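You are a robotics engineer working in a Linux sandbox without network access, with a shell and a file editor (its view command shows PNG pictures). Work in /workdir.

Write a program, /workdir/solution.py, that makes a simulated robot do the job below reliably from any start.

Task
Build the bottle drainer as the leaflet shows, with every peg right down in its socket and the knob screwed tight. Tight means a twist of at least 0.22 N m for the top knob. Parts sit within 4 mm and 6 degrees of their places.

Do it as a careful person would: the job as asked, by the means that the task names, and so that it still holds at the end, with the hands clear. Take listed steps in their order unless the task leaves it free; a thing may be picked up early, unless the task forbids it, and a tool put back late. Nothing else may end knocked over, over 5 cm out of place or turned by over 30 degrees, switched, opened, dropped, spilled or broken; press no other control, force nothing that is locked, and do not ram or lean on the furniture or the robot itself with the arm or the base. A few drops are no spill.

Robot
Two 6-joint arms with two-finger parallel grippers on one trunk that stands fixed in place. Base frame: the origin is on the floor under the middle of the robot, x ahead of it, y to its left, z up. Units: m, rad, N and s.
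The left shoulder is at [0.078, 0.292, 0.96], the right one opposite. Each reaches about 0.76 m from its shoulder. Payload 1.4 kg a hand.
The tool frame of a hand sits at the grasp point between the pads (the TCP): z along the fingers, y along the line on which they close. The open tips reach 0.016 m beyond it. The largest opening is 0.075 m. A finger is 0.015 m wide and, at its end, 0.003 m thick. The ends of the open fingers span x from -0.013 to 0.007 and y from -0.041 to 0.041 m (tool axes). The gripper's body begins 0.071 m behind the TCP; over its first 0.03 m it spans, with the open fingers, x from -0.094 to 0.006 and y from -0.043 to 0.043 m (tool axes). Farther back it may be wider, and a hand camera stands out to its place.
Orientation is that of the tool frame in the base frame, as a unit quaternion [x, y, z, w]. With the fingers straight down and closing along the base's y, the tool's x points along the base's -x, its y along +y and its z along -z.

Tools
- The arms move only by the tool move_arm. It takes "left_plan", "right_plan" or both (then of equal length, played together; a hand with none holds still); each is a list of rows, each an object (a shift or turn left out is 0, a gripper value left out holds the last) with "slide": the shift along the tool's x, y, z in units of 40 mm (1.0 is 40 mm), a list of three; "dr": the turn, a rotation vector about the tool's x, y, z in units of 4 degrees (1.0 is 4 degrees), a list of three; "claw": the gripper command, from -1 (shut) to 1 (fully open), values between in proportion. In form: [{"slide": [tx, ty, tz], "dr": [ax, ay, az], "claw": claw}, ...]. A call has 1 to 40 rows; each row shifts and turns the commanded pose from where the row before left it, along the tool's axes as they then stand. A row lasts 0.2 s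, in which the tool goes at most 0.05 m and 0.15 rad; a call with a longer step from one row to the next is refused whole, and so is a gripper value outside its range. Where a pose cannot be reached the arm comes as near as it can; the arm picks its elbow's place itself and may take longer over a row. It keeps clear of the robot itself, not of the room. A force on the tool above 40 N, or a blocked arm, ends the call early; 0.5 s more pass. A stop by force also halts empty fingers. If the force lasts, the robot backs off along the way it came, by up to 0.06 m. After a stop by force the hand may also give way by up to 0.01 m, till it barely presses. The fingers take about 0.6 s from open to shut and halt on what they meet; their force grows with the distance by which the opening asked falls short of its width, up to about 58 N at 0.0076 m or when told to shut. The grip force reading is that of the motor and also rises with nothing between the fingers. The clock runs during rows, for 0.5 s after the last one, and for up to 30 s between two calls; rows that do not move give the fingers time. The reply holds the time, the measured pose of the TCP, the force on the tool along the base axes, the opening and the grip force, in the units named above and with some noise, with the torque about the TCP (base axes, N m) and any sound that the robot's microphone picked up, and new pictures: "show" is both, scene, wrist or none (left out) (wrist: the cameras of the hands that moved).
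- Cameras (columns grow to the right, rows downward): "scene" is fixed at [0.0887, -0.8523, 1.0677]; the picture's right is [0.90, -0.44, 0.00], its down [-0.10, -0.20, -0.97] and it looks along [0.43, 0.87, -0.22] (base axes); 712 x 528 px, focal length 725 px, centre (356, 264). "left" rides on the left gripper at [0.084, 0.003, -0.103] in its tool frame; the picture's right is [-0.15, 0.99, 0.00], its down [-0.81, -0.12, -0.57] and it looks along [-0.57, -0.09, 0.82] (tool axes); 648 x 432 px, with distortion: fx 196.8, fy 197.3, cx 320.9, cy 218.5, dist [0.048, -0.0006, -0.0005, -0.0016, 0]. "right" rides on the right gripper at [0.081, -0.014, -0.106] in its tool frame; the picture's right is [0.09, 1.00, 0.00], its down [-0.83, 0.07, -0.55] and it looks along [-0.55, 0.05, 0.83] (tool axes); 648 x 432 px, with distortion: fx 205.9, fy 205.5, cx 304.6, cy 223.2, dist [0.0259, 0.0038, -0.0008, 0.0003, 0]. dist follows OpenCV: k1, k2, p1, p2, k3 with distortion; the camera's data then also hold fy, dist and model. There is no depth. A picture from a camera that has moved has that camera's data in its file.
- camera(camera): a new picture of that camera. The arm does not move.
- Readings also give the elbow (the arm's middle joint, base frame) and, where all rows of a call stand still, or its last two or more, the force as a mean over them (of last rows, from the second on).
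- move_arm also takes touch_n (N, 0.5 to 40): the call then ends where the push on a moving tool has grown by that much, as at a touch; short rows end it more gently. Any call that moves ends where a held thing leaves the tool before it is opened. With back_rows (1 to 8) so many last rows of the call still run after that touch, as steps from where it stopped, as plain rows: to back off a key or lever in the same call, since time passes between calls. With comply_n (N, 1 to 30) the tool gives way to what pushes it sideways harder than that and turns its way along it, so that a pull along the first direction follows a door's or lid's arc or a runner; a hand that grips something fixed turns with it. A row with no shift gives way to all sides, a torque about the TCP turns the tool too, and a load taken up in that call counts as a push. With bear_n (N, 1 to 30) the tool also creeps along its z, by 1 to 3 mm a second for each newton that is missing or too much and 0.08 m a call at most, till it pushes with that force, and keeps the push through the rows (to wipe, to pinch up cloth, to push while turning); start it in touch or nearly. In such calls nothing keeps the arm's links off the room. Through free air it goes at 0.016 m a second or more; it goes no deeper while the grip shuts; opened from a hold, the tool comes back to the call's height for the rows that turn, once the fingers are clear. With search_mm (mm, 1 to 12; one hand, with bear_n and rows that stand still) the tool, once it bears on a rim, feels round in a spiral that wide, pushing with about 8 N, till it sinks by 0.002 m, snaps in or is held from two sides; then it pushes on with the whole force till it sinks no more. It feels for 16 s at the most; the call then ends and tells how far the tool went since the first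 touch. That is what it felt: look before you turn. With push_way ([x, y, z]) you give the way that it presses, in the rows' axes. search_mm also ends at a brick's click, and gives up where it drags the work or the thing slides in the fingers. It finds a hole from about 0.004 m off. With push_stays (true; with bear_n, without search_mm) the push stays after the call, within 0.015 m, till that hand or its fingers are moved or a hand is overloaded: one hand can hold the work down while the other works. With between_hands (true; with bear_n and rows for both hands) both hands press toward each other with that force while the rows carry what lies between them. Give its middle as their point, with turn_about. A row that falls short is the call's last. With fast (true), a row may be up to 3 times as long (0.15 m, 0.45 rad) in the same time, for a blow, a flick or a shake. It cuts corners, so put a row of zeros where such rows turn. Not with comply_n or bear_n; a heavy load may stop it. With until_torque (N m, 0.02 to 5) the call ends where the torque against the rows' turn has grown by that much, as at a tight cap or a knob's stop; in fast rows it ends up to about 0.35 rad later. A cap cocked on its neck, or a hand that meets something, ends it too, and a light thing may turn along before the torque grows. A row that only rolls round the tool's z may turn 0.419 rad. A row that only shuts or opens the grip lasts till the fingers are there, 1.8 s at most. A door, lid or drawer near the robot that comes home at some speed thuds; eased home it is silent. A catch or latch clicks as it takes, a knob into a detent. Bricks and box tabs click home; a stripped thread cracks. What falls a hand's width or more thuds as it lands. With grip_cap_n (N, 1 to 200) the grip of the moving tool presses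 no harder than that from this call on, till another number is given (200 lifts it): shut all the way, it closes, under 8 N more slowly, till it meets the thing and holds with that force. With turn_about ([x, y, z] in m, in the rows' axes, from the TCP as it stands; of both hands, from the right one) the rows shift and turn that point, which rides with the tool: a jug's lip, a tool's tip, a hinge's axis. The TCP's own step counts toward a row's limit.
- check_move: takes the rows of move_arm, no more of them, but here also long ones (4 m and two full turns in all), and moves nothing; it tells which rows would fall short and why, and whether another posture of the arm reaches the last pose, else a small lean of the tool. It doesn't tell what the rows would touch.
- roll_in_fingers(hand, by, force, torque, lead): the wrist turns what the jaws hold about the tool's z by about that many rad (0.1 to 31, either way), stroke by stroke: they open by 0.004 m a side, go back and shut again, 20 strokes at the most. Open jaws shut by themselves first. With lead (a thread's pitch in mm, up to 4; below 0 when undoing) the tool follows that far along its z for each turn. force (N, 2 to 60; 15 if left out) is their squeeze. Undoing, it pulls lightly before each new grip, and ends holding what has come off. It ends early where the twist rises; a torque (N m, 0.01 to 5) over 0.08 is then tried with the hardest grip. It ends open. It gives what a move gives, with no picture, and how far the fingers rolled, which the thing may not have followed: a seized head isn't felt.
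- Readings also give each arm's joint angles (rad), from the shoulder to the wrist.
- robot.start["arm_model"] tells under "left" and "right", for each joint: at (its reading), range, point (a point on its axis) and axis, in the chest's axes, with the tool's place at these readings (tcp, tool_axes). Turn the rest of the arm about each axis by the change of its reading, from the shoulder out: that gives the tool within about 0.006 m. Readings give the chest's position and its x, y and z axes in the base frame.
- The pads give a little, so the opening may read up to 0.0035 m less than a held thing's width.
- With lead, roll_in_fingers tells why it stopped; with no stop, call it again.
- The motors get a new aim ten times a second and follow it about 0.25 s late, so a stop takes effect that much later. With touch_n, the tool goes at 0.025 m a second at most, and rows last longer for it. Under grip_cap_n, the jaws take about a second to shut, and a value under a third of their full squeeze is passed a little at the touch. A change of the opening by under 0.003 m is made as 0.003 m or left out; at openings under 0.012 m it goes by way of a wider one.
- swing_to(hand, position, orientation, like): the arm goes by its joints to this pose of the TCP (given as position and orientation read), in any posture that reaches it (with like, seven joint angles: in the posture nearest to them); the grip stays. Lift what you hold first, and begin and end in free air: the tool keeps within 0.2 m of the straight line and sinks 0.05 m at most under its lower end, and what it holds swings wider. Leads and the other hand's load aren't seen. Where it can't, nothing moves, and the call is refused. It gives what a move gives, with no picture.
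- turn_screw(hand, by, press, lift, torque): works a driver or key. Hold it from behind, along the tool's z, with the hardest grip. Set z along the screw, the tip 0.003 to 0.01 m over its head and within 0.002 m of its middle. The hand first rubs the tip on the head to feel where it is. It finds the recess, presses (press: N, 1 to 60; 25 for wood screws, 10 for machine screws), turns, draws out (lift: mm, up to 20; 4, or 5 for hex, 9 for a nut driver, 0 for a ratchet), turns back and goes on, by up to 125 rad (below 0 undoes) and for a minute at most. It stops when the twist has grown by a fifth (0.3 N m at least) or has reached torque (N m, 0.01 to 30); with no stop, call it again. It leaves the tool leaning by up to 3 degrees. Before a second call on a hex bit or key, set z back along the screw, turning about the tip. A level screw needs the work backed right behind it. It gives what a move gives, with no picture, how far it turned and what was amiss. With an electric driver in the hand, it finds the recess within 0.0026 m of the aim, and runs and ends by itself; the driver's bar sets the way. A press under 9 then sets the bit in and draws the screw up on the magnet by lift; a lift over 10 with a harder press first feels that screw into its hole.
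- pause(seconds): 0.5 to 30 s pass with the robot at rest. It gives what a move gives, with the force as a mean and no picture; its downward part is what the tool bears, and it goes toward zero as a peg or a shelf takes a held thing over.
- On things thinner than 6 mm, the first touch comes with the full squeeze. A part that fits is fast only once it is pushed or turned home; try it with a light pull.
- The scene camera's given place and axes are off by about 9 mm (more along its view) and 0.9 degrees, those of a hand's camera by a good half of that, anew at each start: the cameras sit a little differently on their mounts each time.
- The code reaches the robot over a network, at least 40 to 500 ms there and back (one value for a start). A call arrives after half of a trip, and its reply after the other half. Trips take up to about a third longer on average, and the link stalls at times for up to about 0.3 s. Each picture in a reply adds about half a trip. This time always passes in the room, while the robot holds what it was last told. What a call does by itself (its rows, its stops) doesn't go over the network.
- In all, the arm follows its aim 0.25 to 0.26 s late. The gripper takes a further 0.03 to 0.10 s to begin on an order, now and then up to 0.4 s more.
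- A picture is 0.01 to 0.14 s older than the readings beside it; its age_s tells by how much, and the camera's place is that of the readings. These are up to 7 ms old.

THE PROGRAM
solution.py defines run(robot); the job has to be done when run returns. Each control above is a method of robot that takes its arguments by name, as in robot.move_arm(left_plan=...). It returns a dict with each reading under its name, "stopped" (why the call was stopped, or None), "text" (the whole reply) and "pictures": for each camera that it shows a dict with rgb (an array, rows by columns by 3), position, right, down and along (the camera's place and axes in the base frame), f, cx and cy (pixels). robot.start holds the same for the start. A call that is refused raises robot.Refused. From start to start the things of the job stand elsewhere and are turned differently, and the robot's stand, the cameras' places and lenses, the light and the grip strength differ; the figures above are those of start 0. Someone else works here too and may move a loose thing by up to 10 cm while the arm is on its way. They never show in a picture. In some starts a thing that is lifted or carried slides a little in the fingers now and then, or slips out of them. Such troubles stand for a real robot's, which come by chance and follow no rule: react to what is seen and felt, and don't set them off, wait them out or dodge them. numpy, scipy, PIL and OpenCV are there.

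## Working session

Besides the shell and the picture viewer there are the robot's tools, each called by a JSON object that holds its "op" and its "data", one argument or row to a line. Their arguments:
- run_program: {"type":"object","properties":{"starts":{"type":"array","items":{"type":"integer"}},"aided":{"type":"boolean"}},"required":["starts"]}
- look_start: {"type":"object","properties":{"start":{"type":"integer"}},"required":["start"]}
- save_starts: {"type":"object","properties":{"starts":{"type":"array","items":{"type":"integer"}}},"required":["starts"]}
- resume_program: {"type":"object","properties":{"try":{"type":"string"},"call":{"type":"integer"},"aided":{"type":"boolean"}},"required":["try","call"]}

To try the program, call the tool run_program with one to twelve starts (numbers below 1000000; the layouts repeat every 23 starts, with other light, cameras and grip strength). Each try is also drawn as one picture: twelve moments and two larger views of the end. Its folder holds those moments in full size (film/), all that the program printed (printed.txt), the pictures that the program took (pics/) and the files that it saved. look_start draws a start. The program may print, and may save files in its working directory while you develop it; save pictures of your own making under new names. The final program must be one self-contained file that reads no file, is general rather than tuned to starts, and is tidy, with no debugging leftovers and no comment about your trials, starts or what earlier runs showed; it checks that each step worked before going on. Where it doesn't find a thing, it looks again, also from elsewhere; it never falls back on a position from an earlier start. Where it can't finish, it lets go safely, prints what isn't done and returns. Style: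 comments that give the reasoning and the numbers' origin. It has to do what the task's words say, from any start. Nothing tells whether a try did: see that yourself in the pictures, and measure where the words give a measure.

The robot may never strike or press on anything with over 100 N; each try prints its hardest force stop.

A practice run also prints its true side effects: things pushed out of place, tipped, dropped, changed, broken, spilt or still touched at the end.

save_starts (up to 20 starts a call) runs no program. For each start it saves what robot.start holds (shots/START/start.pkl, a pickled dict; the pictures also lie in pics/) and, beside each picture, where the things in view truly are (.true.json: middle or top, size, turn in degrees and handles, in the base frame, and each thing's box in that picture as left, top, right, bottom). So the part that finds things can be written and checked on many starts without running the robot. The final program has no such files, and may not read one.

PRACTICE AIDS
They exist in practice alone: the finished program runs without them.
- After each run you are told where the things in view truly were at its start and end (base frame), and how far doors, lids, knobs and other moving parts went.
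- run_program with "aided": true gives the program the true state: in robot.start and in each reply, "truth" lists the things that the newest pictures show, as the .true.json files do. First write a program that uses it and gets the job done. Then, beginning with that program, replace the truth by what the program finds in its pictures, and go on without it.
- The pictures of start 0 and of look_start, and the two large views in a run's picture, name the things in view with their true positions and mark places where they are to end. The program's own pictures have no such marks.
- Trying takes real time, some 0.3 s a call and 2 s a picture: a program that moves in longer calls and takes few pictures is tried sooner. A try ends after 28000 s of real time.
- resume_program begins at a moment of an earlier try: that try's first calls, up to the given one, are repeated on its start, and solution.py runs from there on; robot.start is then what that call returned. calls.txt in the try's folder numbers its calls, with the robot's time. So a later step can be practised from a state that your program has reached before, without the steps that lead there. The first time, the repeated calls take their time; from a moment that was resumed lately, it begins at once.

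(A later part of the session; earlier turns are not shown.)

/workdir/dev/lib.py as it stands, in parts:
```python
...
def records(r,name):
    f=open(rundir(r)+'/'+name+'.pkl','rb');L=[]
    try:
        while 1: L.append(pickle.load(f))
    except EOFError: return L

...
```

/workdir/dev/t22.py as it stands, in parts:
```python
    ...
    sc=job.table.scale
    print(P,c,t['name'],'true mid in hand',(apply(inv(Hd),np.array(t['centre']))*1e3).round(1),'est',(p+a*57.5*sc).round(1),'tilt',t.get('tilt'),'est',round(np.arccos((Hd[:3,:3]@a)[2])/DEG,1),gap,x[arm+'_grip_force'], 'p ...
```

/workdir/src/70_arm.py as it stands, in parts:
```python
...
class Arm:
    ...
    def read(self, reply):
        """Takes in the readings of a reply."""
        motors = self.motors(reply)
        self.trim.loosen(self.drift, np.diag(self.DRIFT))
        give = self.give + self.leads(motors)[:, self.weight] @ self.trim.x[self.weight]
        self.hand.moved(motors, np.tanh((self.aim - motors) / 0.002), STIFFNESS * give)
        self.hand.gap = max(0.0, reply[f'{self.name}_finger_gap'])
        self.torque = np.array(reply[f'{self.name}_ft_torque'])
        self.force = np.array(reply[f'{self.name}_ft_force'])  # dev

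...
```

{"op": "run_program", "data": {
  "starts": [125,148,171,194],
  "aided": true
}}

```text
start 125: the program ran to its end; ended at 1316 s after 552 calls; force stops 0; side effects: bt dish hangs over the edge; picture: runs/040_start125/film.png
truly, at the start (base frame, m): drip dish middle [0.463, -0.101, 0.826], turned 106.0 degrees; green hub middle [0.66, 0.106, 0.748], turned 45.0 degrees; red hub middle [0.73, -0.125, 0.748], turned 87.0 degrees; drainer peg middle [0.516, 0.182, 0.785], turned -96.0 degrees; drainer peg middle [0.563, 0.158, 0.785], turned 30.0 degrees; drainer peg middle [0.494, 0.139, 0.785], turned 12.0 degrees; drainer peg middle [0.541, 0.115, 0.785], turned -84.0 degrees; drainer peg middle [0.473, 0.097, 0.785], turned -92.0 degrees; drainer peg middle [0.52, 0.073, 0.785], turned -110.0 degrees; drainer peg middle [0.455, -0.333, 0.785], turned -141.0 degrees; drainer peg middle [0.508, -0.333, 0.785], turned -73.0 degrees; drainer peg middle [0.455, -0.38, 0.785], turned 136.0 degrees; drainer peg middle [0.508, -0.38, 0.785], turned 19.0 degrees; drainer peg middle [0.454, -0.428, 0.785], turned 141.0 degrees; drainer peg middle [0.507, -0.428, 0.785], turned -129.0 degrees; wooden spacer middle [0.587, 0.218, 0.748], turned 131.0 degrees
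truly, at the end (base frame, m): drip dish middle [0.401, -0.082, 0.826], turned -8.0 degrees; green hub middle [0.401, -0.082, 0.78], turned -68.0 degrees; red hub middle [0.4, -0.082, 0.896], turned -8.0 degrees; drainer peg middle [0.378, -0.024, 0.812], turned 101.0 degrees; drainer peg middle [0.562, 0.158, 0.785], turned 29.0 degrees; drainer peg middle [0.463, -0.091, 0.812], turned -115.0 degrees; drainer peg middle [0.54, 0.116, 0.785], turned -84.0 degrees; drainer peg middle [0.44, -0.033, 0.812], turned 108.0 degrees; drainer peg middle [0.424, -0.14, 0.811], turned 122.0 degrees; drainer peg middle [0.454, -0.332, 0.785], turned -141.0 degrees; drainer peg middle [0.34, -0.073, 0.812], turned -172.0 degrees; drainer peg middle [0.454, -0.38, 0.785], turned 137.0 degrees; drainer peg middle [0.363, -0.13, 0.812], turned -19.0 degrees; drainer peg middle [0.454, -0.428, 0.785], turned 141.0 degrees; drainer peg middle [0.507, -0.428, 0.785], turned -129.0 degrees; wooden spacer middle [0.401, -0.083, 0.838], turned 57.0 degrees
Trying to fit peg 1 in the green hub: the peg did not go in.
Trying to screw the knob tight: the right arm stopped short (stopped in row 14 (right hand): the held thing left the tool; the commanded pose is now the measured one).
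Trying to screw the knob tight: the right arm stopped short (stopped in row 15 (right hand): the held thing left the tool; the commanded pose is now the measured one).
Trying to screw the knob tight: the right arm stopped short (stopped in row 16 (right hand): the held thing left the tool; the commanded pose is now the measured one).
Trying to screw the knob tight: the right arm stopped short (stopped in row 18 (right hand): the held thing left the tool; the commanded pose is now the measured one).
Trying to screw the knob tight: the knob is not where it was.
Trying to screw the knob tight: the right arm stopped short (stopped in row 16 (right hand): the held thing left the tool; the commanded pose is now the measured one).
Trying to screw the knob tight: the knob is not where it was.
Trying to screw the knob tight: the knob is not where it was.
Trying to screw the knob tight: the right arm stopped short (stopped in row 14 (right hand): the held thing left the tool; the commanded pose is now the measured one).
Trying to screw the knob tight: the right arm stopped short (stopped in row 19 (right hand): the held thing left the tool; the commanded pose is now the measured one).
Trying to screw the knob tight: the knob is not where it was.
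Trying to screw the knob tight: the right arm stopped short (stopped in row 13 (right hand): the held thing left the tool; the commanded pose is now the measured one).
Not done: screw the knob tight; fit peg 1 in the red hub; fit peg 2 in the red hub; fit peg 3 in the red hub; fit peg 4 in the red hub; fit peg 5 in the red hub; fit peg 6 in the red hub; look over the red hub; get every peg of the red hub right down

start 148: the program ran to its end; ended at 1317 s after 660 calls; force stops 0; side effects: none; picture: runs/040_start148/film.png
truly, at the start (base frame, m): drip dish middle [0.463, -0.101, 0.826], turned 106.0 degrees; green hub middle [0.66, 0.106, 0.748], turned 45.0 degrees; red hub middle [0.73, -0.125, 0.748], turned 87.0 degrees; drainer peg middle [0.516, 0.182, 0.785], turned -96.0 degrees; drainer peg middle [0.563, 0.158, 0.785], turned 30.0 degrees; drainer peg middle [0.494, 0.139, 0.785], turned 12.0 degrees; drainer peg middle [0.541, 0.115, 0.785], turned -84.0 degrees; drainer peg middle [0.473, 0.097, 0.785], turned -92.0 degrees; drainer peg middle [0.52, 0.073, 0.785], turned -110.0 degrees; drainer peg middle [0.455, -0.333, 0.785], turned -141.0 degrees; drainer peg middle [0.508, -0.333, 0.785], turned -73.0 degrees; drainer peg middle [0.455, -0.38, 0.785], turned 136.0 degrees; drainer peg middle [0.508, -0.38, 0.785], turned 19.0 degrees; drainer peg middle [0.454, -0.428, 0.785], turned 141.0 degrees; drainer peg middle [0.507, -0.428, 0.785], turned -129.0 degrees; wooden spacer middle [0.587, 0.218, 0.748], turned 131.0 degrees
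truly, at the end (base frame, m): drip dish middle [0.454, -0.08, 0.826], turned -50.0 degrees; green hub middle [0.455, -0.08, 0.78], turned -111.0 degrees; red hub middle [0.455, -0.08, 0.896], turned 10.0 degrees; drainer peg middle [0.477, -0.021, 0.812], turned 62.0 degrees; drainer peg middle [0.514, -0.103, 0.927], turned -65.0 degrees; drainer peg middle [0.503, -0.04, 0.927], turned -173.0 degrees; drainer peg middle [0.516, -0.07, 0.812], turned 82.0 degrees; drainer peg middle [0.433, -0.138, 0.812], turned 74.0 degrees; drainer peg middle [0.394, -0.09, 0.812], turned 133.0 degrees; drainer peg middle [0.415, -0.032, 0.812], turned 150.0 degrees; drainer peg middle [0.397, -0.059, 0.928], turned 110.0 degrees; drainer peg middle [0.407, -0.12, 0.928], turned -22.0 degrees; drainer peg middle [0.444, -0.019, 0.928], turned 142.0 degrees; drainer peg middle [0.465, -0.141, 0.928], turned -110.0 degrees; wooden spacer middle [0.455, -0.079, 0.838], turned 35.0 degrees; top knob middle [0.454, -0.08, 0.943], turned -137.0 degrees
Trying to fit the knob: the knob is not where it was.
Trying to fit the knob: no hand can bring the knob to its seat.
The drainer is built.

start 171: the program ran to its end; ended at 1124 s after 560 calls; force stops 0; side effects: bt dish hangs over the edge; picture: runs/040_start171/film.png
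truly, at the start (base frame, m): drip dish middle [0.463, -0.101, 0.826], turned 106.0 degrees; green hub middle [0.66, 0.106, 0.748], turned 45.0 degrees; red hub middle [0.73, -0.125, 0.748], turned 87.0 degrees; drainer peg middle [0.516, 0.182, 0.785], turned -96.0 degrees; drainer peg middle [0.563, 0.158, 0.785], turned 30.0 degrees; drainer peg middle [0.494, 0.139, 0.785], turned 12.0 degrees; drainer peg middle [0.541, 0.115, 0.785], turned -84.0 degrees; drainer peg middle [0.473, 0.097, 0.785], turned -92.0 degrees; drainer peg middle [0.52, 0.073, 0.785], turned -110.0 degrees; drainer peg middle [0.455, -0.333, 0.785], turned -141.0 degrees; drainer peg middle [0.508, -0.333, 0.785], turned -73.0 degrees; drainer peg middle [0.455, -0.38, 0.785], turned 136.0 degrees; drainer peg middle [0.508, -0.38, 0.785], turned 19.0 degrees; drainer peg middle [0.454, -0.428, 0.785], turned 141.0 degrees; drainer peg middle [0.507, -0.428, 0.785], turned -129.0 degrees; wooden spacer middle [0.587, 0.218, 0.748], turned 131.0 degrees
truly, at the end (base frame, m): drip dish middle [0.406, -0.094, 0.826], turned -8.0 degrees; green hub middle [0.406, -0.094, 0.78], turned -128.0 degrees; red hub middle [0.406, -0.094, 0.896], turned -8.0 degrees; drainer peg middle [0.429, -0.152, 0.812], turned 137.0 degrees; drainer peg middle [0.562, 0.158, 0.785], turned 30.0 degrees; drainer peg middle [0.445, -0.045, 0.812], turned -154.0 degrees; drainer peg middle [0.54, 0.116, 0.785], turned -83.0 degrees; drainer peg middle [0.467, -0.103, 0.812], turned 113.0 degrees; drainer peg middle [0.519, 0.073, 0.785], turned -110.0 degrees; drainer peg middle [0.383, -0.036, 0.812], turned 137.0 degrees; drainer peg middle [0.507, -0.333, 0.785], turned -73.0 degrees; drainer peg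 middle [0.345, -0.084, 0.812], turned 43.0 degrees; drainer peg middle [0.506, -0.38, 0.785], turned 19.0 degrees; drainer peg middle [0.367, -0.142, 0.812], turned 93.0 degrees; drainer peg middle [0.506, -0.428, 0.785], turned -129.0 degrees; wooden spacer middle [0.406, -0.093, 0.838], turned 78.0 degrees
Trying to screw the knob tight: the right arm stopped short (stopped in row 15 (right hand): the held thing left the tool; the commanded pose is now the measured one).
Trying to screw the knob tight: the right arm stopped short (stopped in row 20 (right hand): the held thing left the tool; the commanded pose is now the measured one).
Trying to screw the knob tight: the knob is not where it was.
Trying to screw the knob tight: the right arm stopped short (stopped in row 17 (right hand): the held thing left the tool; the commanded pose is now the measured one).
Trying to screw the knob tight: the knob is not where it was.
Trying to screw the knob tight: the right arm stopped short (stopped in row 18 (right hand): the held thing left the tool; the commanded pose is now the measured one).
Trying to screw the knob tight: the knob is not where it was.
Trying to screw the knob tight: the right arm stopped short (stopped in row 14 (right hand): the held thing left the tool; the commanded pose is now the measured one).
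Trying to screw the knob tight: the right arm stopped short (stopped in row 14 (right hand): the held thing left the tool; the commanded pose is now the measured one).
Trying to screw the knob tight: the right arm stopped short (stopped in row 14 (right hand): the held thing left the tool; the commanded pose is now the measured one).
Trying to screw the knob tight: the right arm stopped short (stopped in row 15 (right hand): the held thing left the tool; the commanded pose is now the measured one).
Trying to screw the knob tight: the right arm stopped short (stopped in row 14 (right hand): the held thing left the tool; the commanded pose is now the measured one).
Not done: screw the knob tight; fit peg 1 in the red hub; fit peg 2 in the red hub; fit peg 3 in the red hub; fit peg 4 in the red hub; fit peg 5 in the red hub; fit peg 6 in the red hub; look over the red hub; get every peg of the red hub right down

start 194: the program ran to its end; ended at 1356 s after 687 calls; force stops 0; side effects: none; picture: runs/040_start194/film.png
truly, at the start (base frame, m): drip dish middle [0.463, -0.101, 0.826], turned 106.0 degrees; green hub middle [0.66, 0.106, 0.748], turned 45.0 degrees; red hub middle [0.73, -0.125, 0.748], turned 87.0 degrees; drainer peg middle [0.516, 0.182, 0.785], turned -96.0 degrees; drainer peg middle [0.563, 0.158, 0.785], turned 30.0 degrees; drainer peg middle [0.494, 0.139, 0.785], turned 12.0 degrees; drainer peg middle [0.541, 0.115, 0.785], turned -84.0 degrees; drainer peg middle [0.473, 0.097, 0.785], turned -92.0 degrees; drainer peg middle [0.52, 0.073, 0.785], turned -110.0 degrees; drainer peg middle [0.455, -0.333, 0.785], turned -141.0 degrees; drainer peg middle [0.508, -0.333, 0.785], turned -73.0 degrees; drainer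 peg middle [0.455, -0.38, 0.785], turned 136.0 degrees; drainer peg middle [0.508, -0.38, 0.785], turned 19.0 degrees; drainer peg middle [0.454, -0.428, 0.785], turned 141.0 degrees; drainer peg middle [0.507, -0.428, 0.785], turned -129.0 degrees; wooden spacer middle [0.587, 0.218, 0.748], turned 131.0 degrees
truly, at the end (base frame, m): drip dish middle [0.461, -0.101, 0.826], turned -110.0 degrees; green hub middle [0.462, -0.102, 0.78], turned 129.0 degrees; red hub middle [0.462, -0.101, 0.896], turned -110.0 degrees; drainer peg middle [0.4, -0.112, 0.812], turned 35.0 degrees; drainer peg middle [0.413, -0.142, 0.927], turned -14.0 degrees; drainer peg middle [0.501, -0.15, 0.812], turned 107.0 degrees; drainer peg middle [0.473, -0.164, 0.927], turned -130.0 degrees; drainer peg middle [0.439, -0.16, 0.812], turned 28.0 degrees; drainer peg middle [0.522, -0.123, 0.927], turned 98.0 degrees; drainer peg middle [0.523, -0.092, 0.812], turned 37.0 degrees; drainer peg middle [0.451, -0.041, 0.928], turned -159.0 degrees; drainer peg middle [0.484, -0.044, 0.812], turned -60.0 degrees; drainer peg middle [0.509, -0.061, 0.928], turned -34.0 degrees; drainer peg middle [0.423, -0.054, 0.812], turned -8.0 degrees; drainer peg middle [0.404, -0.08, 0.928], turned 131.0 degrees; wooden spacer middle [0.461, -0.103, 0.838], turned -41.0 degrees
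Trying to fit peg 5 in the red hub: there is no clear way for the arm.
Trying to fit peg 6 in the red hub: the peg did not go in.
The drainer is built.
```

```bash
cd /workdir && grep -nE "TROUBLE|swing plan|swung|knob [0-9]|done|turned|shut" runs/040_start125/dbg.txt | tail -90 | cut -c1-200
```

```text
1393:   knob 1 5.9 0.06
1397:   shut 0.037 0.0371
1398:   swung [-2.9 -3.2  1. ] [ 0.08 -0.02  0.07] 0.037
1400:   turned 0 [ 0.458 -0.08 ]
1402:   knob 2 5.5 0.07
1406:   shut 0.0368 0.0371
1407:   swung [-1.8 -1.4  0.4] [ 0.11 -0.09  0.06] 0.0368
1409:   turned 0 [ 0.458 -0.08 ]
1411:   knob 3 5.6 0.06
1415:   shut 0.0368 0.0371
1416:   swung [-0.8 -2.8  1. ] [-0.03  0.06  0.02] 0.0368
1418:   turned 0 [ 0.458 -0.08 ]
1420:   knob 4 5.2 0.02
1424:   shut 0.0368 0.0371
1425:   swung [-1.3 -2.9  1.3] [ 0.06 -0.05  0.07] 0.0368
1427:   turned 0 [ 0.458 -0.08 ]
1429:   knob 5 4.1 0.07
1433:   shut 0.0368 0.0371
1434:   swung [-1.4 -2.4  1.1] [0.03 0.05 0.03] 0.0368
1436:   turned 0 [ 0.458 -0.08 ]
1438:   knob 6 4.3 0.03
1442:   shut 0.0364 0.0371
1443:   swung [-0.8 -2.3  2.1] [-0.09  0.07  0.05] 0.0364
1445:   turned 0 [ 0.458 -0.08 ]
1447:   knob 7 3.9 0.05
1451:   shut 0.037 0.0371
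1452:   swung [-1.2 -0.8  2.3] [0.05 0.   0.01] 0.037
1454:   turned 0 [ 0.458 -0.08 ]
1456:   knob 8 3.3 0.01
1460:   shut 0.0366 0.0371
1461:   swung [-1.4 -2.8  1. ] [0.05 0.02 0.  ] 0.0366
1463:   turned 0 [ 0.457 -0.079]
1465:   knob 9 2.9 0.0
1469:   shut 0.0366 0.0371
1470:   swung [-2.  -2.5  1.5] [ 0.14 -0.01  0.02] 0.0366
1472:   turned 0 [ 0.458 -0.08 ]
1474:   knob 10 2.4 0.02
1478:   shut 0.0368 0.0371
1479:   swung [-1.4 -2.   0.5] [0.02 0.03 0.05] 0.0366
1481:   turned 0 [ 0.457 -0.079]
1483:   knob 11 2.0 0.05
1487:   shut 0.0364 0.0371
1488:   swung [-1.2 -3.7  0.8] [ 0.06 -0.02  0.06] 0.0364
1490:   turned 0 [ 0.457 -0.079]
1492:   knob 12 1.7 0.06
1500:   shut 0.0366 0.0371
1501:   swung [-1.7 -2.   1. ] [ 0.07 -0.02  0.01] 0.0366
1503:   turned 0 [ 0.458 -0.079]
1505:   knob 13 1.1 0.01
1509:   shut 0.0368 0.0371
1510:   swung [-3.1 -4.9  0.1] [-0.06 -0.22  0.07] 0.0368
1512:   turned 0 [ 0.457 -0.079]
1514:   knob 14 0.7 0.07
1518:   shut 0.0364 0.0371
1519:   swung [ 5.  -4.6 -0.4] [ 0.28 -0.02  0.3 ] 0.0304
1523:   turned 0 [ 0.458 -0.079]
1525:   knob 15 0.5 0.3
1529:   shut 0.0366 0.0371
1531:TROUBLE screw the knob tight the right arm stopped short (stopped in row 14 (right hand): the held thing left the tool; the commanded pose is now the measured one) P 106 c 467 play<follow<swing<t
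1537:   swing plan knob -120 [0. 0. 0.] right 1.7 1 45
1543:   shut 0.036 0.0371
1545:TROUBLE screw the knob tight the right arm stopped short (stopped in row 15 (right hand): the held thing left the tool; the commanded pose is now the measured one) P 108 c 476 play<follow<swing<t
1551:   swing plan knob -120 [0. 0. 0.] right 1.7 1 45
1557:   shut 0.0362 0.0371
1559:TROUBLE screw the knob tight the right arm stopped short (stopped in row 16 (right hand): the held thing left the tool; the commanded pose is now the measured one) P 110 c 485 play<follow<swing<t
1565:   swing plan knob -120 [0. 0. 0.] right 1.7 1 45
1571:   shut 0.0362 0.0371
1573:TROUBLE screw the knob tight the right arm stopped short (stopped in row 18 (right hand): the held thing left the tool; the commanded pose is now the measured one) P 112 c 494 play<follow<swing<t
1579:   swing plan knob -120 [0. 0. 0.] right 1.6 1 40
1591:TROUBLE screw the knob tight the knob is not where it was P 113 c 498 confirm<grasp<tighten<<lambda><persist
1613:   swing plan knob -120 [0. 0. 0.] right 1.6 1 40
1619:   shut 0.0362 0.0371
1621:TROUBLE screw the knob tight the right arm stopped short (stopped in row 16 (right hand): the held thing left the tool; the commanded pose is now the measured one) P 116 c 507 play<follow<swing<t
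1627:   swing plan knob -120 [0. 0. 0.] right 1.7 1 40
1636:TROUBLE screw the knob tight the knob is not where it was P 117 c 511 confirm<grasp<tighten<<lambda><persist
1644:   swing plan knob -120 [0. 0. 0.] right 1.6 1 40
1656:TROUBLE screw the knob tight the knob is not where it was P 119 c 515 confirm<grasp<tighten<<lambda><persist
1681:   swing plan knob -120 [0. 0. 0.] right 1.5 1 40
1687:   shut 0.0362 0.0371
1689:TROUBLE screw the knob tight the right arm stopped short (stopped in row 14 (right hand): the held thing left the tool; the commanded pose is now the measured one) P 122 c 524 play<follow<swing<t
1695:   swing plan knob -120 [0. 0. 0.] right 1.5 1 40
1705:   shut 0.0362 0.0371
1707:TROUBLE screw the knob tight the right arm stopped short (stopped in row 19 (right hand): the held thing left the tool; the commanded pose is now the measured one) P 125 c 536 play<follow<swing<t
1713:   swing plan knob -120 [0. 0. 0.] right 1.5 1 40
1728:TROUBLE screw the knob tight the knob is not where it was P 126 c 540 confirm<grasp<tighten<<lambda><persist
1753:   swing plan knob -120 [0. 0. 0.] right 1.5 1 35
1759:   shut 0.0362 0.0371
1761:TROUBLE screw the knob tight the right arm stopped short (stopped in row 13 (right hand): the held thing left the tool; the commanded pose is now the measured one) P 129 c 549 play<follow<swing<t
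1763:done put down what is held 1309.8
1765:done clear the hands away 1316.0
```

View /workdir/runs/040_start125/film.png

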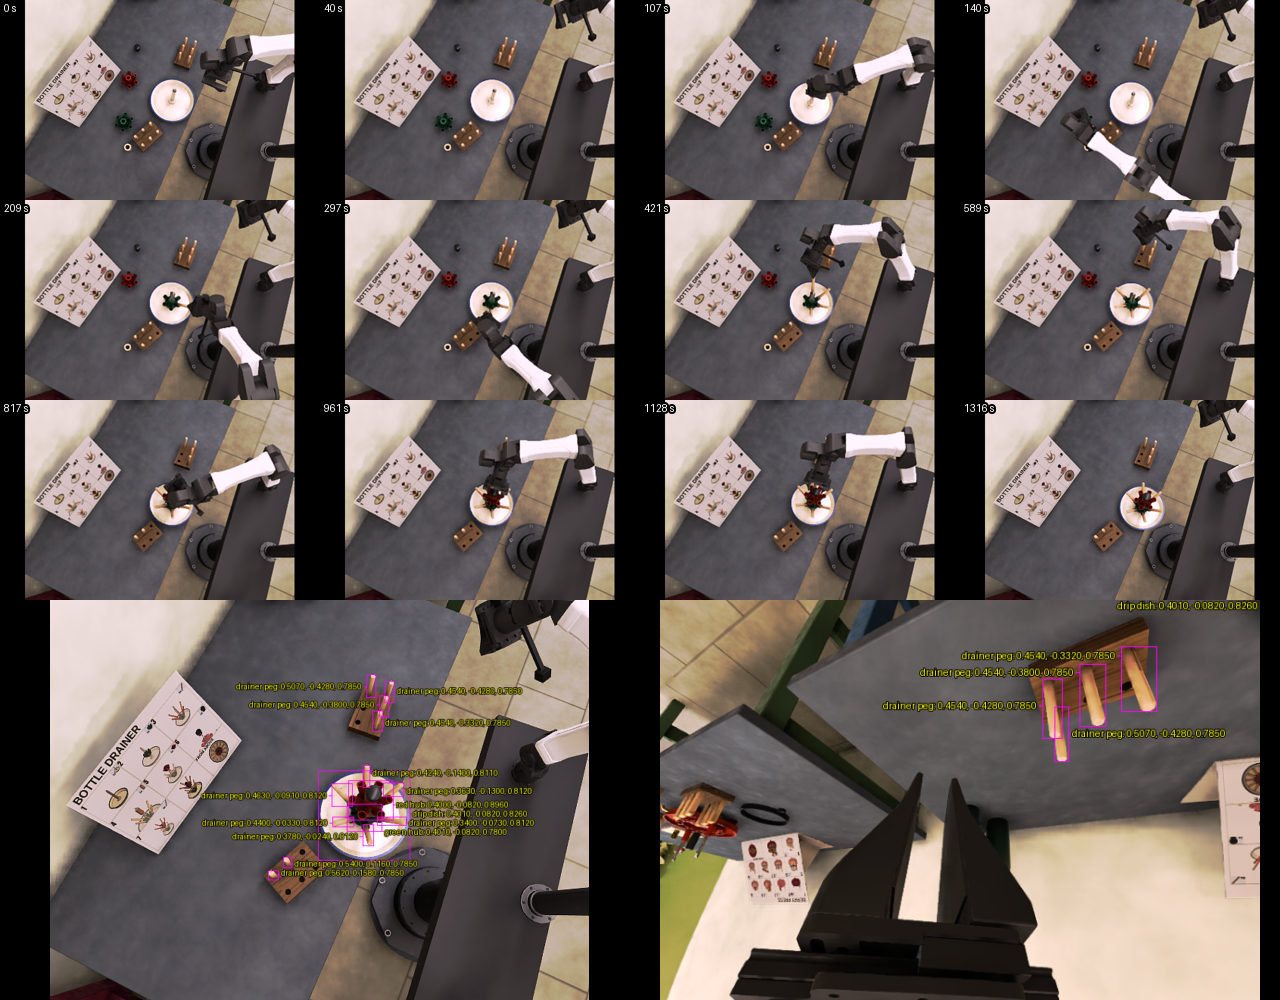

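```bash
cd /workdir && for d in runs/037_* runs/039_* runs/040_*; do echo "== $d $(grep -m1 -E '^P20 ' $d/dbg.txt | grep -oE 's [0-9.]+$') $(grep -m1 'swing plan knob' $d/dbg.txt)"; awk '/swung/{s=$0} /^   knob [0-9]/{ if ($4>0.15) print s, $0}' $d/dbg.txt; done; cat dev/lib.py
```

```text
== runs/037_start104 s 1.047 
== runs/037_start109 s 1.016    swing plan knob -120 [0. 0. 0.] right 1.9 1 55
   swung [-2.9 -2.8  1.5] [ 0.13 -0.03  0.17] 0.0351    knob 19 -0.1 0.17
   swung [ 0.5 -0.9  1. ] [-0.26  0.3   0.51] 0.0355    knob 20 -0.1 0.51
== runs/037_start113 s 0.936    swing plan knob -120 [0. 0. 0.] right 2.5 0.75 55
   swung [-1.8 -0.6  1.1] [-0.15  0.1   0.45] 0.0327    knob 24 0.0 0.45
   swung [-1.5 -2.4  0.7] [-0.14  0.16  0.42] 0.0327    knob 25 -0.2 0.42
== runs/037_start115 s 1.029    swing plan knob -120 [0. 0. 0.] left 2.1 0.75 50
   swung [-7.1 -0.8  0.3] [-0.01 -0.5   1.05] 0.0357    knob 28 -0.0 1.05
== runs/037_start117 s 1.079    swing plan knob -120 [0. 0. 0.] left 2.2 0.75 50
   swung [-4.4  0.2  2.2] [ 0.09 -0.05  0.85] 0.0377    knob 25 0.0 0.85
== runs/037_start12 s 1.048    swing plan knob -120 [0. 0. 0.] right 2.4 0.75 50
   swung [-0.3  1.1  1.1] [-0.49  0.13  0.76] 0.0367    knob 24 -0.2 0.76
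== runs/037_start120 s 1.022    swing plan knob -120 [0. 0. 0.] right 1.5 1 45
   swung [-3.1 -3.1  1.3] [ 0.2  -0.02  0.19] 0.0354    knob 17 -0.0 0.19
   swung [-0.7 -1.   1.7] [-0.25  0.22  0.71] 0.0356    knob 18 0.1 0.71
== runs/037_start41 s 0.960    swing plan knob -120 [0. 0. 0.] right 2.0 1 50
   swung [-0.7 -1.3  0.2] [-0.3   0.13  0.44] 0.0337    knob 16 -0.1 0.44
   swung [-0.7 -1.1  0.4] [-0.25  0.12  0.47] 0.0333    knob 17 0.0 0.47
== runs/037_start47 s 1.033 
== runs/037_start55 s 0.944    swing plan knob -120 [0. 0. 0.] right 2.1 1 55
   swung [-0.9 -0.5  1.1] [-0.19  0.17  0.41] 0.0325    knob 20 -0.1 0.41
   swung [ 0.5 -0.8  0.9] [-0.35  0.12  0.4 ] 0.0329    knob 21 -0.2 0.4
== runs/037_start67 s 0.935    swing plan knob -120 [0. 0. 0.] right 2.9 0.75 60
   swung [-1.7 -1.2  2.1] [-0.18  0.16  0.49] 0.0325    knob 24 -0.0 0.49
   swung [-0.9 -2.5  1.5] [-0.22  0.13  0.39] 0.0328    knob 25 0.1 0.39
== runs/037_start71 s 1.082    swing plan knob -120 [0. 0. 0.] left 2.9 0.75 65
   swung [-3.1 -3.8  1.1] [0.04 0.   0.99] 0.0357    knob 25 -0.2 0.99
== runs/039_start104 s 1.046    swing plan knob -120 [0. 0. 0.] right 2.5 0.75 50
   swung [-2.4 -1.2  1.4] [-0.12  0.15  0.85] 0.0363    knob 24 0.2 0.85
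== runs/039_start121 s 1.005    swing plan knob -120 [0. 0. 0.] right 2.2 0.75 50
   swung [-0.4 -0.1  0.3] [-0.41  0.07  0.53] 0.0348    knob 23 -0.0 0.53
== runs/039_start122 s 1.029    swing plan knob -120 [0. 0. 0.] right 2.5 0.75 55
   swung [-2.4 -3.4  0.6] [0.15 0.02 0.47] 0.0359    knob 28 -0.0 0.47
   swung [-1.5  1.5  2.7] [-0.57  0.11  0.62] 0.0361    knob 29 -0.1 0.62
== runs/039_start123 s 1.060    swing plan knob -120 [0. 0. 0.] right 2.1 1 55
   swung [ 0.2 -3.1  0.1] [-0.29  0.18  0.54] 0.0372    knob 15 -0.1 0.54
== runs/039_start124 s 0.942    swing plan knob -120 [0. 0. 0.] right 2.1 1 55
   swung [-0.4 -0.3  1.7] [-0.25  0.13  0.39] 0.0325    knob 20 -0.0 0.39
   swung [ 0.  -1.8  0.5] [-0.19  0.12  0.42] 0.0328    knob 21 -0.0 0.42
== runs/039_start125 s 1.059 
== runs/039_start126 s 1.000    swing plan knob -120 [0. 0. 0.] right 1.7 1 50
   swung [-1.2 -0.9  2.1] [-0.18  0.12  0.66] 0.0346    knob 17 0.2 0.66
== runs/039_start127 s 1.047    swing plan knob -120 [0. 0. 0.] left 2.3 0.75 55
   swung [-0.7  0.8  2.5] [0.03 0.37 0.76] 0.0366    knob 24 -0.3 0.76
== runs/039_start128 s 1.037    swing plan knob -120 [0. 0. 0.] right 2.3 0.75 55
   swung [-3.5 -0.5  2.7] [-0.15  0.15  0.67] 0.036    knob 27 -0.2 0.67
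== runs/039_start129 s 0.936    swing plan knob -120 [0. 0. 0.] left 1.4 1 45
   swung [-2.8  0.7  1.7] [0.06 0.2  0.32] 0.0325    knob 17 0.4 0.32
   swung [-1.1  0.3  2.7] [0.01 0.3  0.44] 0.0322    knob 18 0.4 0.44
   swung [-1.2  0.1  2.1] [0.01 0.16 0.38] 0.0325    knob 19 0.5 0.38
== runs/039_start130 s 0.969    swing plan knob -120 [0. 0. 0.] left 2.4 0.75 55
   swung [-2.9  1.6  1.9] [0.04 0.13 0.47] 0.0334    knob 26 0.1 0.47
   swung [-1.1  1.5  2. ] [-0.03  0.26  0.47] 0.0338    knob 27 0.1 0.47
== runs/039_start47 s 1.033    swing plan knob -120 [0. 0. 0.] right 1.9 1 55
   swung [-0.9 -0.1  1.9] [-0.38  0.25  0.49] 0.036    knob 16 -0.0 0.49
   swung [-1.3 -1.4  1.2] [-0.35  0.34  0.54] 0.036    knob 17 -0.0 0.54
== runs/040_start125 s 1.060    swing plan knob -120 [0. 0. 0.] right 1.6 1 45
   swung [ 5.  -4.6 -0.4] [ 0.28 -0.02  0.3 ] 0.0304    knob 15 0.5 0.3
== runs/040_start148 s 1.059    swing plan knob -120 [0. 0. 0.] right 1.4 1 45
   swung [-2.1 -0.2  1.6] [-0.3   0.21  0.96] 0.0369    knob 15 0.1 0.96
== runs/040_start171 s 1.058    swing plan knob -120 [0. 0. 0.] right 1.5 1 45
   swung [ 2.7 -6.3 -0.4] [0.01 0.12 0.2 ] 0.0314    knob 15 0.1 0.2
== runs/040_start194 s 1.058    swing plan knob -120 [0. 0. 0.] right 1.5 1 45
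   swung [-2.5 -3.3  0.8] [ 0.24 -0.18  1.29] 0.0367    knob 15 -0.4 1.29
import glob,sys,pickle,json,time
for f in sorted(glob.glob('/workdir/src/[0-9]*.py')): exec(compile(open(f).read(),f,'exec'))
from ld import *
np.set_printoptions(suppress=True,linewidth=200,precision=3)
def truth(s):
    th={}
    for s2 in (s%23,s%23+23):
      for f in glob.glob(f'/workdir/shots/{s2}/pics/000_*.true.json'):
        for t in json.load(open(f))['things']: th.setdefault((t['name'],tuple(np.round(t['centre'][:2],3))),t)
      if len(th)>=16: break
    return list(th.values())
def layout(s):
    T=truth(s);d=[t for t in T if 'dish' in t['name']][0];sc=(d['size'][0]+d['size'][2])/.435;zt=d['foot_top_z'][0]
    L={}
    for t in T:
        n={'drip dish':'dish','wooden spacer':'spacer','top knob':'knob'}.get(t['name'],t['name'])
        if n in SHAPES: L[n]=pose(rot(EZ*t['yaw']*DEG),t['centre'][:2]+[zt])
    Q=np.array([t['centre'] for t in T if 'drainer peg' in t['name']])
    for sg in(1,-1):
        q=Q[Q[:,1]*sg>0][:,:2]
        u,s_,vt=np.linalg.svd(q-q.mean(0));L['rack%d'%sg]=pose(rot(EZ*np.arctan2(vt[1,1],vt[1,0])),[*q.mean(0),zt])
    return L,sc,zt
exec(open('/workdir/dev/dbg.py').read())
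def truth(s):
    th={}
    for f in glob.glob(f'/workdir/shots/{s}/pics/000_*.true.json'):
        for t in json.load(open(f))['things']: th[(t['name'],tuple(t['centre']))]=t
    return list(th.values())
def rundir(r): return glob.glob('/workdir/runs/'+r.replace('_','_start'))[0]
def state(r,name): return loads(open(sorted(glob.glob(rundir(r)+f'/s_{name}*.bin'))[0],'rb').read())
def picture(r,n):
    F=sorted(glob.glob(rundir(r)+'/pics/*.png'),key=lambda f:int(f.split('/')[-1].split('_')[0]));f=F[n+2 if any('scene' in f for f in F[:3]) else n-1];p=json.load(open(f[:-3]+'json'));p['rgb']=cv2.imread(f)[:,:,::-1];return p

def records(r,name):
    f=open(rundir(r)+'/'+name+'.pkl','rb');L=[]
    try:
        while 1: L.append(pickle.load(f))
    except EOFError: return L

class End(BaseException): pass
class Replay:
    "gives the recorded replies of a run from a call on (the run must have begun at call 0)"
    class Refused(Exception): pass
    def __init__(s,r,call,last=10**6):
        s.r,s.C,s.i,s.last=r,records(r,'calls'),call,last;DBG.update(save=False,states=False,calls=call)
        DBG['shots']=sum(n=='camera' for n,_ in s.C[:call+1]);DBG['n']=DBG['shots']+10*(call>20)
    def __getattr__(s,n):
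        if n.startswith('__'): raise AttributeError(n)
        def call(**kw):
            s.i+=1
            if s.i>=min(len(s.C),s.last) or s.C[s.i][0]!=n: raise End(s.i,n)
            x=dict(s.C[s.i][1]);DBG['calls']=s.i
            if x.get('truth'): DBG['truth']=x['truth']
            if n=='camera': DBG['shots']+=1;x['pictures']={kw['camera']:picture(s.r,DBG['shots'])}
            return x
        return call
def replay(r,call,last=10**6):
    c=state(r,'%03d'%call);R=Replay(r,call,last)
    for a in c.arms: a.robot=R
    return c
```

```bash
cd /workdir && sed -n 1370,1392p runs/040_start125/dbg.txt | grep -vE "LAG|cand" | cut -c1-220; sed -n 1505,1600p runs/040_start125/dbg.txt | grep -vE "LAG|cand" | cut -c1-220
```

```text
   swung [-0.5 -2.2  2.2] [0.   0.01 0.08] 0.0368
   pulled -1.3 [  3.4   0.7 -10.7]
P73 c351 t796 right release<fill<<lambda> [-0.2 -0.4  0.1] dis 0.75/489 red 0.69/345 kno 0.84/85 peg 0.94/16 peg 0.97/39 z 0.7199 s 1.059
   vs truth dis [-1.4 -0.2  1.6] 0.3; gre [-1.1  0.3  1.2] 0.3; red [-1.8 -0.4  1.8] -0.5; peg [-1.  -0.4  1.1]; peg [-0.4  0.1  1. ]; peg [-0.6 -0.1  1.1]; peg [-0.7 -0.6  1.4]; peg [-1.2 -0.   1.1]; peg [-0.9 -0.2  1.1
   likeliest knob [47, 47, 47, -8, -16, -24]
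   proud 6.3 0.84 86 0.4
done fit the knob 799.4
   askew green hub 0.1
   vs truth dis [-1.5 -0.2  1.6] 0.3; gre [-1.1  0.3  1.2] 0.4; red [-1.8 -0.4  1.8] -0.5; peg [-1.  -0.4  1.1]; peg [-0.4  0.1  1. ]; peg [-0.6 -0.1  1.1]; peg [-0.7 -0.6  1.4]; peg [-1.2 -0.   1.1]; peg [-1.  -0.2  1.1
   askew red hub 0.2
   vs truth dis [-1.5 -0.2  1.6] 0.3; gre [-1.1  0.3  1.2] 0.4; red [-1.8 -0.4  1.8] -0.5; peg [-1.  -0.4  1.1]; peg [-0.4  0.1  1. ]; peg [-0.6 -0.1  1.1]; peg [-0.7 -0.6  1.4]; peg [-1.2 -0.   1.1]; peg [-1.  -0.2  1.1
   swing plan knob -120 [0. 0. 0.] right 1.6 1 45
P74 c354 t806 right confirm<grasp<tighten [-0.6  0.1  0.1] red 0.74/215 kno 0.51/115 rac 0.75/127 peg 0.91/21 peg 0.96/13 z 0.7200 s 1.059
P75 c356 t810 right confirm<close_in<grasp [ 0.1 -0.3  0. ] dis 0.70/518 red 0.70/364 kno 0.57/83 rac 0.81/94 peg 0.85/53 peg 0.90/10 z 0.7200 s 1.059
   at grasp [-1.4  0.6 -0.9]
   shut 0.0366 0.0371
   swung [-1.4 -2.3  0.8] [ 0.06 -0.02  0.06] 0.0366
P76 c361 t821 right let_go<tighten<<lambda> [ 0.1 -0.1 -0.1] dis 0.73/511 red 0.70/365 kno 0.65/76 rac 0.79/139 peg 0.97/9 peg 0.94/53 z 0.7199 s 1.059
   turned 0 [ 0.458 -0.081]
   vs truth dis [-1.7 -0.5  1.6] 0.2; gre [-1.5  0.1  1.3] 0.5; red [-1.8 -0.7  1.9] -0.6; peg [-1.4 -0.8  1.1]; peg [-1.2 -0.2  1.1]; peg [-1.2 -0.4  1.1]; peg [-1.1 -0.7  1.5]; peg [-1.4 -0.4  1.1]; peg [-1.1 -0.4  1.2
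   knob 13 1.1 0.01
P102 c450 t1032 right confirm<close_in<tighten [-0.5  0.3  0.1] dis 0.71/514 red 0.70/365 kno 0.60/67 rac 0.77/80 peg 0.81/62 peg 0.92/10 z 0.7198 s 1.060
   at grasp [-1.2  0.6  0.7]
   shut 0.0368 0.0371
   swung [-3.1 -4.9  0.1] [-0.06 -0.22  0.07] 0.0368
P103 c455 t1043 right let_go<tighten<<lambda> [-0.  -0.5  0.2] dis 0.71/534 red 0.69/366 kno 0.62/88 rac 0.81/130 peg 0.94/8 peg 0.91/62 z 0.7197 s 1.060
   turned 0 [ 0.457 -0.079]
   vs truth dis [-2.8  1.1  1.5] -0.3; gre [-2.5  1.9  1.2] 0.3; red [-2.6  0.6  1.8] -0.4; peg [-2.7  1.4  1.2]; peg [-2.   0.5  1.3]; peg [-1.9  1.7  0.8]; peg [-2.1  1.1  0.5]; peg [-2.7  1.7  1.2]; peg [-2.2  1.5  1.
   knob 14 0.7 0.07
P104 c457 t1049 right confirm<close_in<tighten [-0.5  0.4  0.4] dis 0.72/498 red 0.70/362 kno 0.72/56 rac 0.80/77 peg 0.81/62 peg 0.95/8 z 0.7197 s 1.060
   at grasp [-1.4  2.3  1.5]
   shut 0.0364 0.0371
   swung [ 5.  -4.6 -0.4] [ 0.28 -0.02  0.3 ] 0.0304
   likeliest dish [30, -33, -55, -37, -6, 56, 22, -39, -42, -40, -17, 53, 68]
   likeliest dish [180, 146, 0, 3, 141, 177, 177, 144, 138, -1, 117, 174, 175]
P105 c462 t1060 right let_go<tighten<<lambda> [ 0.  -0.1 -0. ] red 0.69/297 kno 0.76/72 rac 0.87/68 peg 0.94/6 peg 0.92/42 z 0.7197 s 1.060
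   turned 0 [ 0.458 -0.079]
   vs truth dis [-2.2  1.2  1.5] -0.6; gre [-1.8  2.1  1.2] 0.1; red [-2.   0.7  1.8] -0.5; peg [-2.   1.8  1.2]; peg [-1.1  0.6  1.3]; peg [-1.1  2.   0.7]; peg [-1.4  1.2  1.6]; peg [-2.1  2.1  1.3]; peg [-1.7  1.7  1.
   knob 15 0.5 0.3
P106 c464 t1068 right confirm<close_in<tighten [-0.4  0.1  0.4] dis 0.69/514 red 0.70/362 kno 0.50/71 rac 0.79/70 peg 0.82/62 peg 0.93/7 z 0.7197 s 1.060
   at grasp [-0.6  2.2  2.6]
   shut 0.0366 0.0371
   >> move_arm 466 ['stopped in row 14 (right hand): the held thing left the tool; the commanded pose is now the measured one']
TROUBLE screw the knob tight the right arm stopped short (stopped in row 14 (right hand): the held thing left the tool; the commanded pose is now the measured one) P 106 c 467 play<follow<swing<tighten<<lambda><persist
   askew green hub 0.8
   vs truth dis [0.1 1.7 1.5] 0.5; gre [0.4 2.5 1.2] 1.3; red [0.2 2.2 1.8] 1.4; peg [0.  1.9 1.1]; peg [-0.1  3.   1.4]; peg [-0.1  2.3  0.8]; peg [0.7 3.6 1.7]; peg [1.1 2.3 1.1]; peg [0.6 3.  1.3]; spa [-0.4  1.6  1.2
   askew red hub 0.9
   vs truth dis [0.1 1.7 1.5] 0.5; gre [0.4 2.5 1.2] 1.3; red [0.2 2.2 1.8] 1.4; peg [0.  1.9 1.1]; peg [-0.1  3.   1.4]; peg [-0.1  2.3  0.8]; peg [0.7 3.6 1.7]; peg [1.1 2.3 1.1]; peg [0.6 3.  1.3]; spa [-0.4  1.6  1.2
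   swing plan knob -120 [0. 0. 0.] right 1.7 1 45
P107 c471 t1085 right confirm<grasp<tighten [-0.6 -0.4  0.6] red 0.67/206 kno 0.54/95 rac 0.75/128 peg 0.91/22 peg 0.93/13 z 0.7197 s 1.060
P108 c473 t1088 right confirm<close_in<grasp [-0.3 -0.3 -0. ] dis 0.71/501 red 0.68/362 kno 0.72/62 rac 0.75/79 peg 0.82/58 peg 0.95/10 z 0.7197 s 1.060
   at grasp [-2.8 -0.6 -1.9]
   shut 0.036 0.0371
   >> move_arm 475 ['stopped in row 15 (right hand): the held thing left the tool; the commanded pose is now the measured one']
TROUBLE screw the knob tight the right arm stopped short (stopped in row 15 (right hand): the held thing left the tool; the commanded pose is now the measured one) P 108 c 476 play<follow<swing<tighten<<lambda><persist
   askew green hub 0.8
   vs truth dis [0.9 2.5 1.5] 0.6; gre [1.3 3.2 1.1] 1.4; red [1.  2.  1.8] 1.6; peg [0.1 1.6 1. ]; peg [-0.6  3.2  1.3]; peg [-0.4  2.4  0.7]; peg [1.4 3.5 1.7]; peg [1.3 1.7 1.1]; peg [1.6 3.5 1.4]; spa [0.3 2.5 1.1]
   askew red hub 1.0
   vs truth dis [0.9 2.5 1.5] 0.6; gre [1.3 3.2 1.1] 1.4; red [1.  2.  1.8] 1.6; peg [0.1 1.6 1. ]; peg [-0.6  3.2  1.3]; peg [-0.4  2.4  0.7]; peg [1.4 3.5 1.7]; peg [1.3 1.7 1.1]; peg [1.6 3.5 1.4]; spa [0.3 2.5 1.1]
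   swing plan knob -120 [0. 0. 0.] right 1.7 1 45
P109 c480 t1106 right confirm<grasp<tighten [-0.7 -0.4  0.8] red 0.67/206 kno 0.52/95 rac 0.72/123 peg 0.89/23 peg 0.93/14 z 0.7196 s 1.060
P110 c482 t1110 right confirm<close_in<grasp [-0.5 -0.   0.2] dis 0.70/496 red 0.68/365 kno 0.72/55 rac 0.75/73 peg 0.80/58 peg 0.95/9 z 0.7196 s 1.060
   at grasp [-1.9 -0.6 -0.5]
   shut 0.0362 0.0371
   >> move_arm 484 ['stopped in row 16 (right hand): the held thing left the tool; the commanded pose is now the measured one']
TROUBLE screw the knob tight the right arm stopped short (stopped in row 16 (right hand): the held thing left the tool; the commanded pose is now the measured one) P 110 c 485 play<follow<swing<tighten<<lambda><persist
   askew green hub 0.9
   vs truth dis [1.5 4.1 1.4] 1.4; gre [1.9 3.8 1.1] 2.3; red [1.6 3.5 1.7] 2.5; peg [1.  1.4 0.9]; peg [0.9 4.9 1.3]; peg [0.4 3.2 0.6]; peg [2.8 5.9 1.7]; peg [4.  3.  1.1]; peg [4.1 4.7 1.4]; spa [1.9 4.  1.1]
   askew red hub 1.1
   vs truth dis [1.5 4.1 1.4] 1.4; gre [1.9 3.8 1.1] 2.3; red [1.6 3.5 1.7] 2.5; peg [1.  1.4 0.9]; peg [0.9 4.9 1.3]; peg [0.4 3.2 0.6]; peg [2.8 5.9 1.7]; peg [4.  3.  1.1]; peg [4.1 4.7 1.4]; spa [1.9 4.  1.1]
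   swing plan knob -120 [0. 0. 0.] right 1.7 1 45
P111 c489 t1128 right confirm<grasp<tighten [-1.  -0.7  0.6] red 0.53/209 kno 0.52/96 rac 0.68/124 peg 0.78/23 peg 0.56/13 z 0.7195 s 1.060
P112 c491 t1132 right confirm<close_in<grasp [-0.5 -0.1  0.6] dis 0.65/519 red 0.63/369 kno 0.59/71 rac 0.70/57 peg 0.79/60 peg 0.96/9 z 0.7196 s 1.060
   at grasp [-0.5  0.4 -0.3]
   shut 0.0362 0.0371
   >> move_arm 493 ['stopped in row 18 (right hand): the held thing left the tool; the commanded pose is now the measured one']
TROUBLE screw the knob tight the right arm stopped short (stopped in row 18 (right hand): the held thing left the tool; the commanded pose is now the measured one) P 112 c 494 play<follow<swing<tighten<<lambda><persist
   askew green hub 1.1
   vs truth dis [20.1 -1.9  1.4] 21.3; gre [20.6 -1.2  1. ] 22.5; red [21.2 -1.5  1.7] 22.7; peg [ 10.1 -22.6   0.8]; peg [ 6.9 18.6  1.3]; peg [-3.  -3.1  0.5]; peg [-13.2 -23.8   2.5]; peg [ 34.2 -20.5   1. ]; peg [-15
   askew red hub 1.4
   vs truth dis [20.1 -1.9  1.4] 21.3; gre [20.6 -1.2  1. ] 22.5; red [21.2 -1.5  1.7] 22.7; peg [ 10.1 -22.6   0.8]; peg [ 6.9 18.6  1.3]; peg [-3.  -3.1  0.5]; peg [-13.2 -23.8   2.5]; peg [ 34.2 -20.5   1. ]; peg [-15
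   swing plan knob -120 [0. 0. 0.] right 1.6 1 40
   second try 19 False [84.851  0.763] [94.028  0.818]
P113 c498 t1152 right confirm<grasp<tighten [-0.6 -0.  -0.1] red 0.15/253 kno 0.07/89 rac 0.76/111 peg 0.23/33 peg 0.23/16 z 0.7196 s 1.060
TROUBLE screw the knob tight the knob is not where it was P 113 c 498 confirm<grasp<tighten<<lambda><persist
   second try 19 False [0. 0.] [95.517  0.743]
```

```bash
cd /workdir/dev && cat > t63.py <<'E'
from lib import *
for d in sorted(glob.glob('/workdir/runs/03[79]_*')+glob.glob('/workdir/runs/040_*')):
    r=d.split('/')[-1].replace('start','')
    C=records(r,'calls')
    out=[]
    for side in('left','right'):
        f=[x[side+'_grip_force'] for n,x in C if n=='move_arm' and side+'_grip_force' in x and 0.03<x[side+'_finger_gap']<0.04 and x[side+'_grip_force']>5]
        out.append(round(np.median(f),1) if f else None)
    print(r,out)
C=records('040_125','calls')
print(C[466][1]['text'])
print(C[467][1]['text'])
E
OMP_NUM_THREADS=1 python t63.py; ls ../runs/040_start125/*.bin ../runs/040_start171/*.bin | xargs -n1 basename | tr '\n' ' '; grep -l until_torque *.py ../old/* ../runs/*/*.py 2>/dev/null | head
```

```text
037_104 [None, None]
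037_109 [None, np.float64(58.0)]
037_113 [None, np.float64(57.0)]
037_115 [np.float64(57.9), None]
037_117 [np.float64(57.9), np.float64(58.1)]
037_12 [np.float64(53.7), np.float64(54.0)]
037_120 [None, np.float64(55.0)]
037_41 [np.float64(54.9), np.float64(54.9)]
037_47 [None, None]
037_55 [np.float64(57.0), np.float64(57.0)]
037_67 [None, np.float64(56.9)]
037_71 [np.float64(58.0), np.float64(57.9)]
039_104 [np.float64(53.8), np.float64(54.0)]
039_121 [np.float64(54.4), np.float64(55.0)]
039_122 [None, np.float64(60.0)]
039_123 [np.float64(49.8), np.float64(50.0)]
039_124 [np.float64(57.0), np.float64(56.9)]
039_125 [np.float64(51.2), None]
039_126 [None, np.float64(58.0)]
039_127 [np.float64(54.0), np.float64(54.1)]
039_128 [None, np.float64(54.0)]
039_129 [np.float64(54.9), None]
039_130 [np.float64(51.0), np.float64(50.7)]
039_47 [None, np.float64(54.9)]
040_125 [np.float64(51.1), np.float64(51.0)]
040_148 [np.float64(51.0), np.float64(51.0)]
040_171 [np.float64(51.0), np.float64(51.0)]
040_194 [np.float64(50.6), np.float64(51.0)]
time: 1073.4
left_position: [0.2762, 0.4681, 1.0292]
left_orientation: [-0.34, 0.917, 0.06, 0.201]
left_ft_force: [1.7, 0.2, 0.6]
left_ft_torque: [0.07, -0.04, 0.0]
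left_finger_gap: 0.0492
left_grip_force: 0.0
left_joint angles: [-0.674, -0.201, 0.0, 1.822, 1.096, 1.559, 0.038]
left_elbow: [0.0349, 0.28, 1.2191]
right_position: [0.4843, -0.0749, 0.9535]
right_orientation: [-0.113, 0.908, 0.039, 0.401]
right_ft_force: [2.6, -0.7, -0.5]
right_ft_torque: [0.0, -0.05, 0.07]
right_finger_gap: 0.0
right_grip_force: 36.9
right_joint angles: [0.553, 0.286, 0.0, 1.778, 0.276, 1.812, 0.201]
right_elbow: [0.1409, -0.25, 1.2128]
right joints allow a turn about the tool's z of: [1.92, -2.269]
chest position: [0.0, -0.0001, 0.9599]
chest axes: [[1.0, 0.0, -0.0001], [0.0, 1.0, 0.0], [0.0001, 0.0, 1.0]]
stopped in row 14 (right hand): the held thing left the tool; the commanded pose is now the measured one
time: 1074.5
left_position: [0.2763, 0.4681, 1.0292]
left_orientation: [-0.339, 0.917, 0.061, 0.201]
left_ft_force: [-0.7, -0.6, -0.8]
left_ft_torque: [0.04, 0.03, 0.0]
left_finger_gap: 0.0492
left_grip_force: 0.0
left_joint angles: [-0.674, -0.199, 0.0, 1.822, 1.096, 1.56, 0.038]
left_elbow: [0.0349, 0.28, 1.2191]
right_position: [0.4882, -0.0735, 0.9569]
right_orientation: [-0.109, 0.905, 0.043, 0.41]
right_ft_force: [-1.1, -0.3, -0.1]
right_ft_torque: [0.04, -0.09, 0.01]
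right_finger_gap: 0.0
right_grip_force: 36.2
right_joint angles: [0.552, 0.286, 0.0, 1.777, 0.255, 1.813, 0.204]
right_elbow: [0.1409, -0.25, 1.2128]
chest position: [-0.0001, -0.0001, 0.9599]
chest axes: [[1.0, 0.0, 0.0], [0.0, 1.0, 0.0], [0.0, 0.0, 1.0]]
s_000_c0.bin s_004_c4.bin s_026_c26.bin s_028_c28.bin s_065_c65.bin s_083_c83.bin s_111_c111.bin s_140_c140.bin s_170_c170.bin s_201_c201.bin s_232_c232.bin s_278_c278.bin s_280_c280.bin s_303_c303.bin s_331_c331.bin s_352_c352.bin s_467_c467.bin s_476_c476.bin s_485_c485.bin s_494_c494.bin s_498_c498.bin s_507_c507.bin s_511_c511.bin s_515_c515.bin s_524_c524.bin s_536_c536.bin s_540_c540.bin s_549_c549.bin s_551_c551.bin s_000_c0.bin s_004_c4.bin s_026_c26.bin s_028_c28.bin s_062_c62.bin s_092_c92.bin s_122_c122.bin s_155_c155.bin s_183_c183.bin s_214_c214.bin s_261_c261.bin s_263_c263.bin s_289_c289.bin s_322_c322.bin s_352_c352.bin s_467_c467.bin s_476_c476.bin s_480_c480.bin s_489_c489.bin s_493_c493.bin s_505_c505.bin s_509_c509.bin s_518_c518.bin s_527_c527.bin s_536_c536.bin s_548_c548.bin s_557_c557.bin s_559_c559.bin 
```

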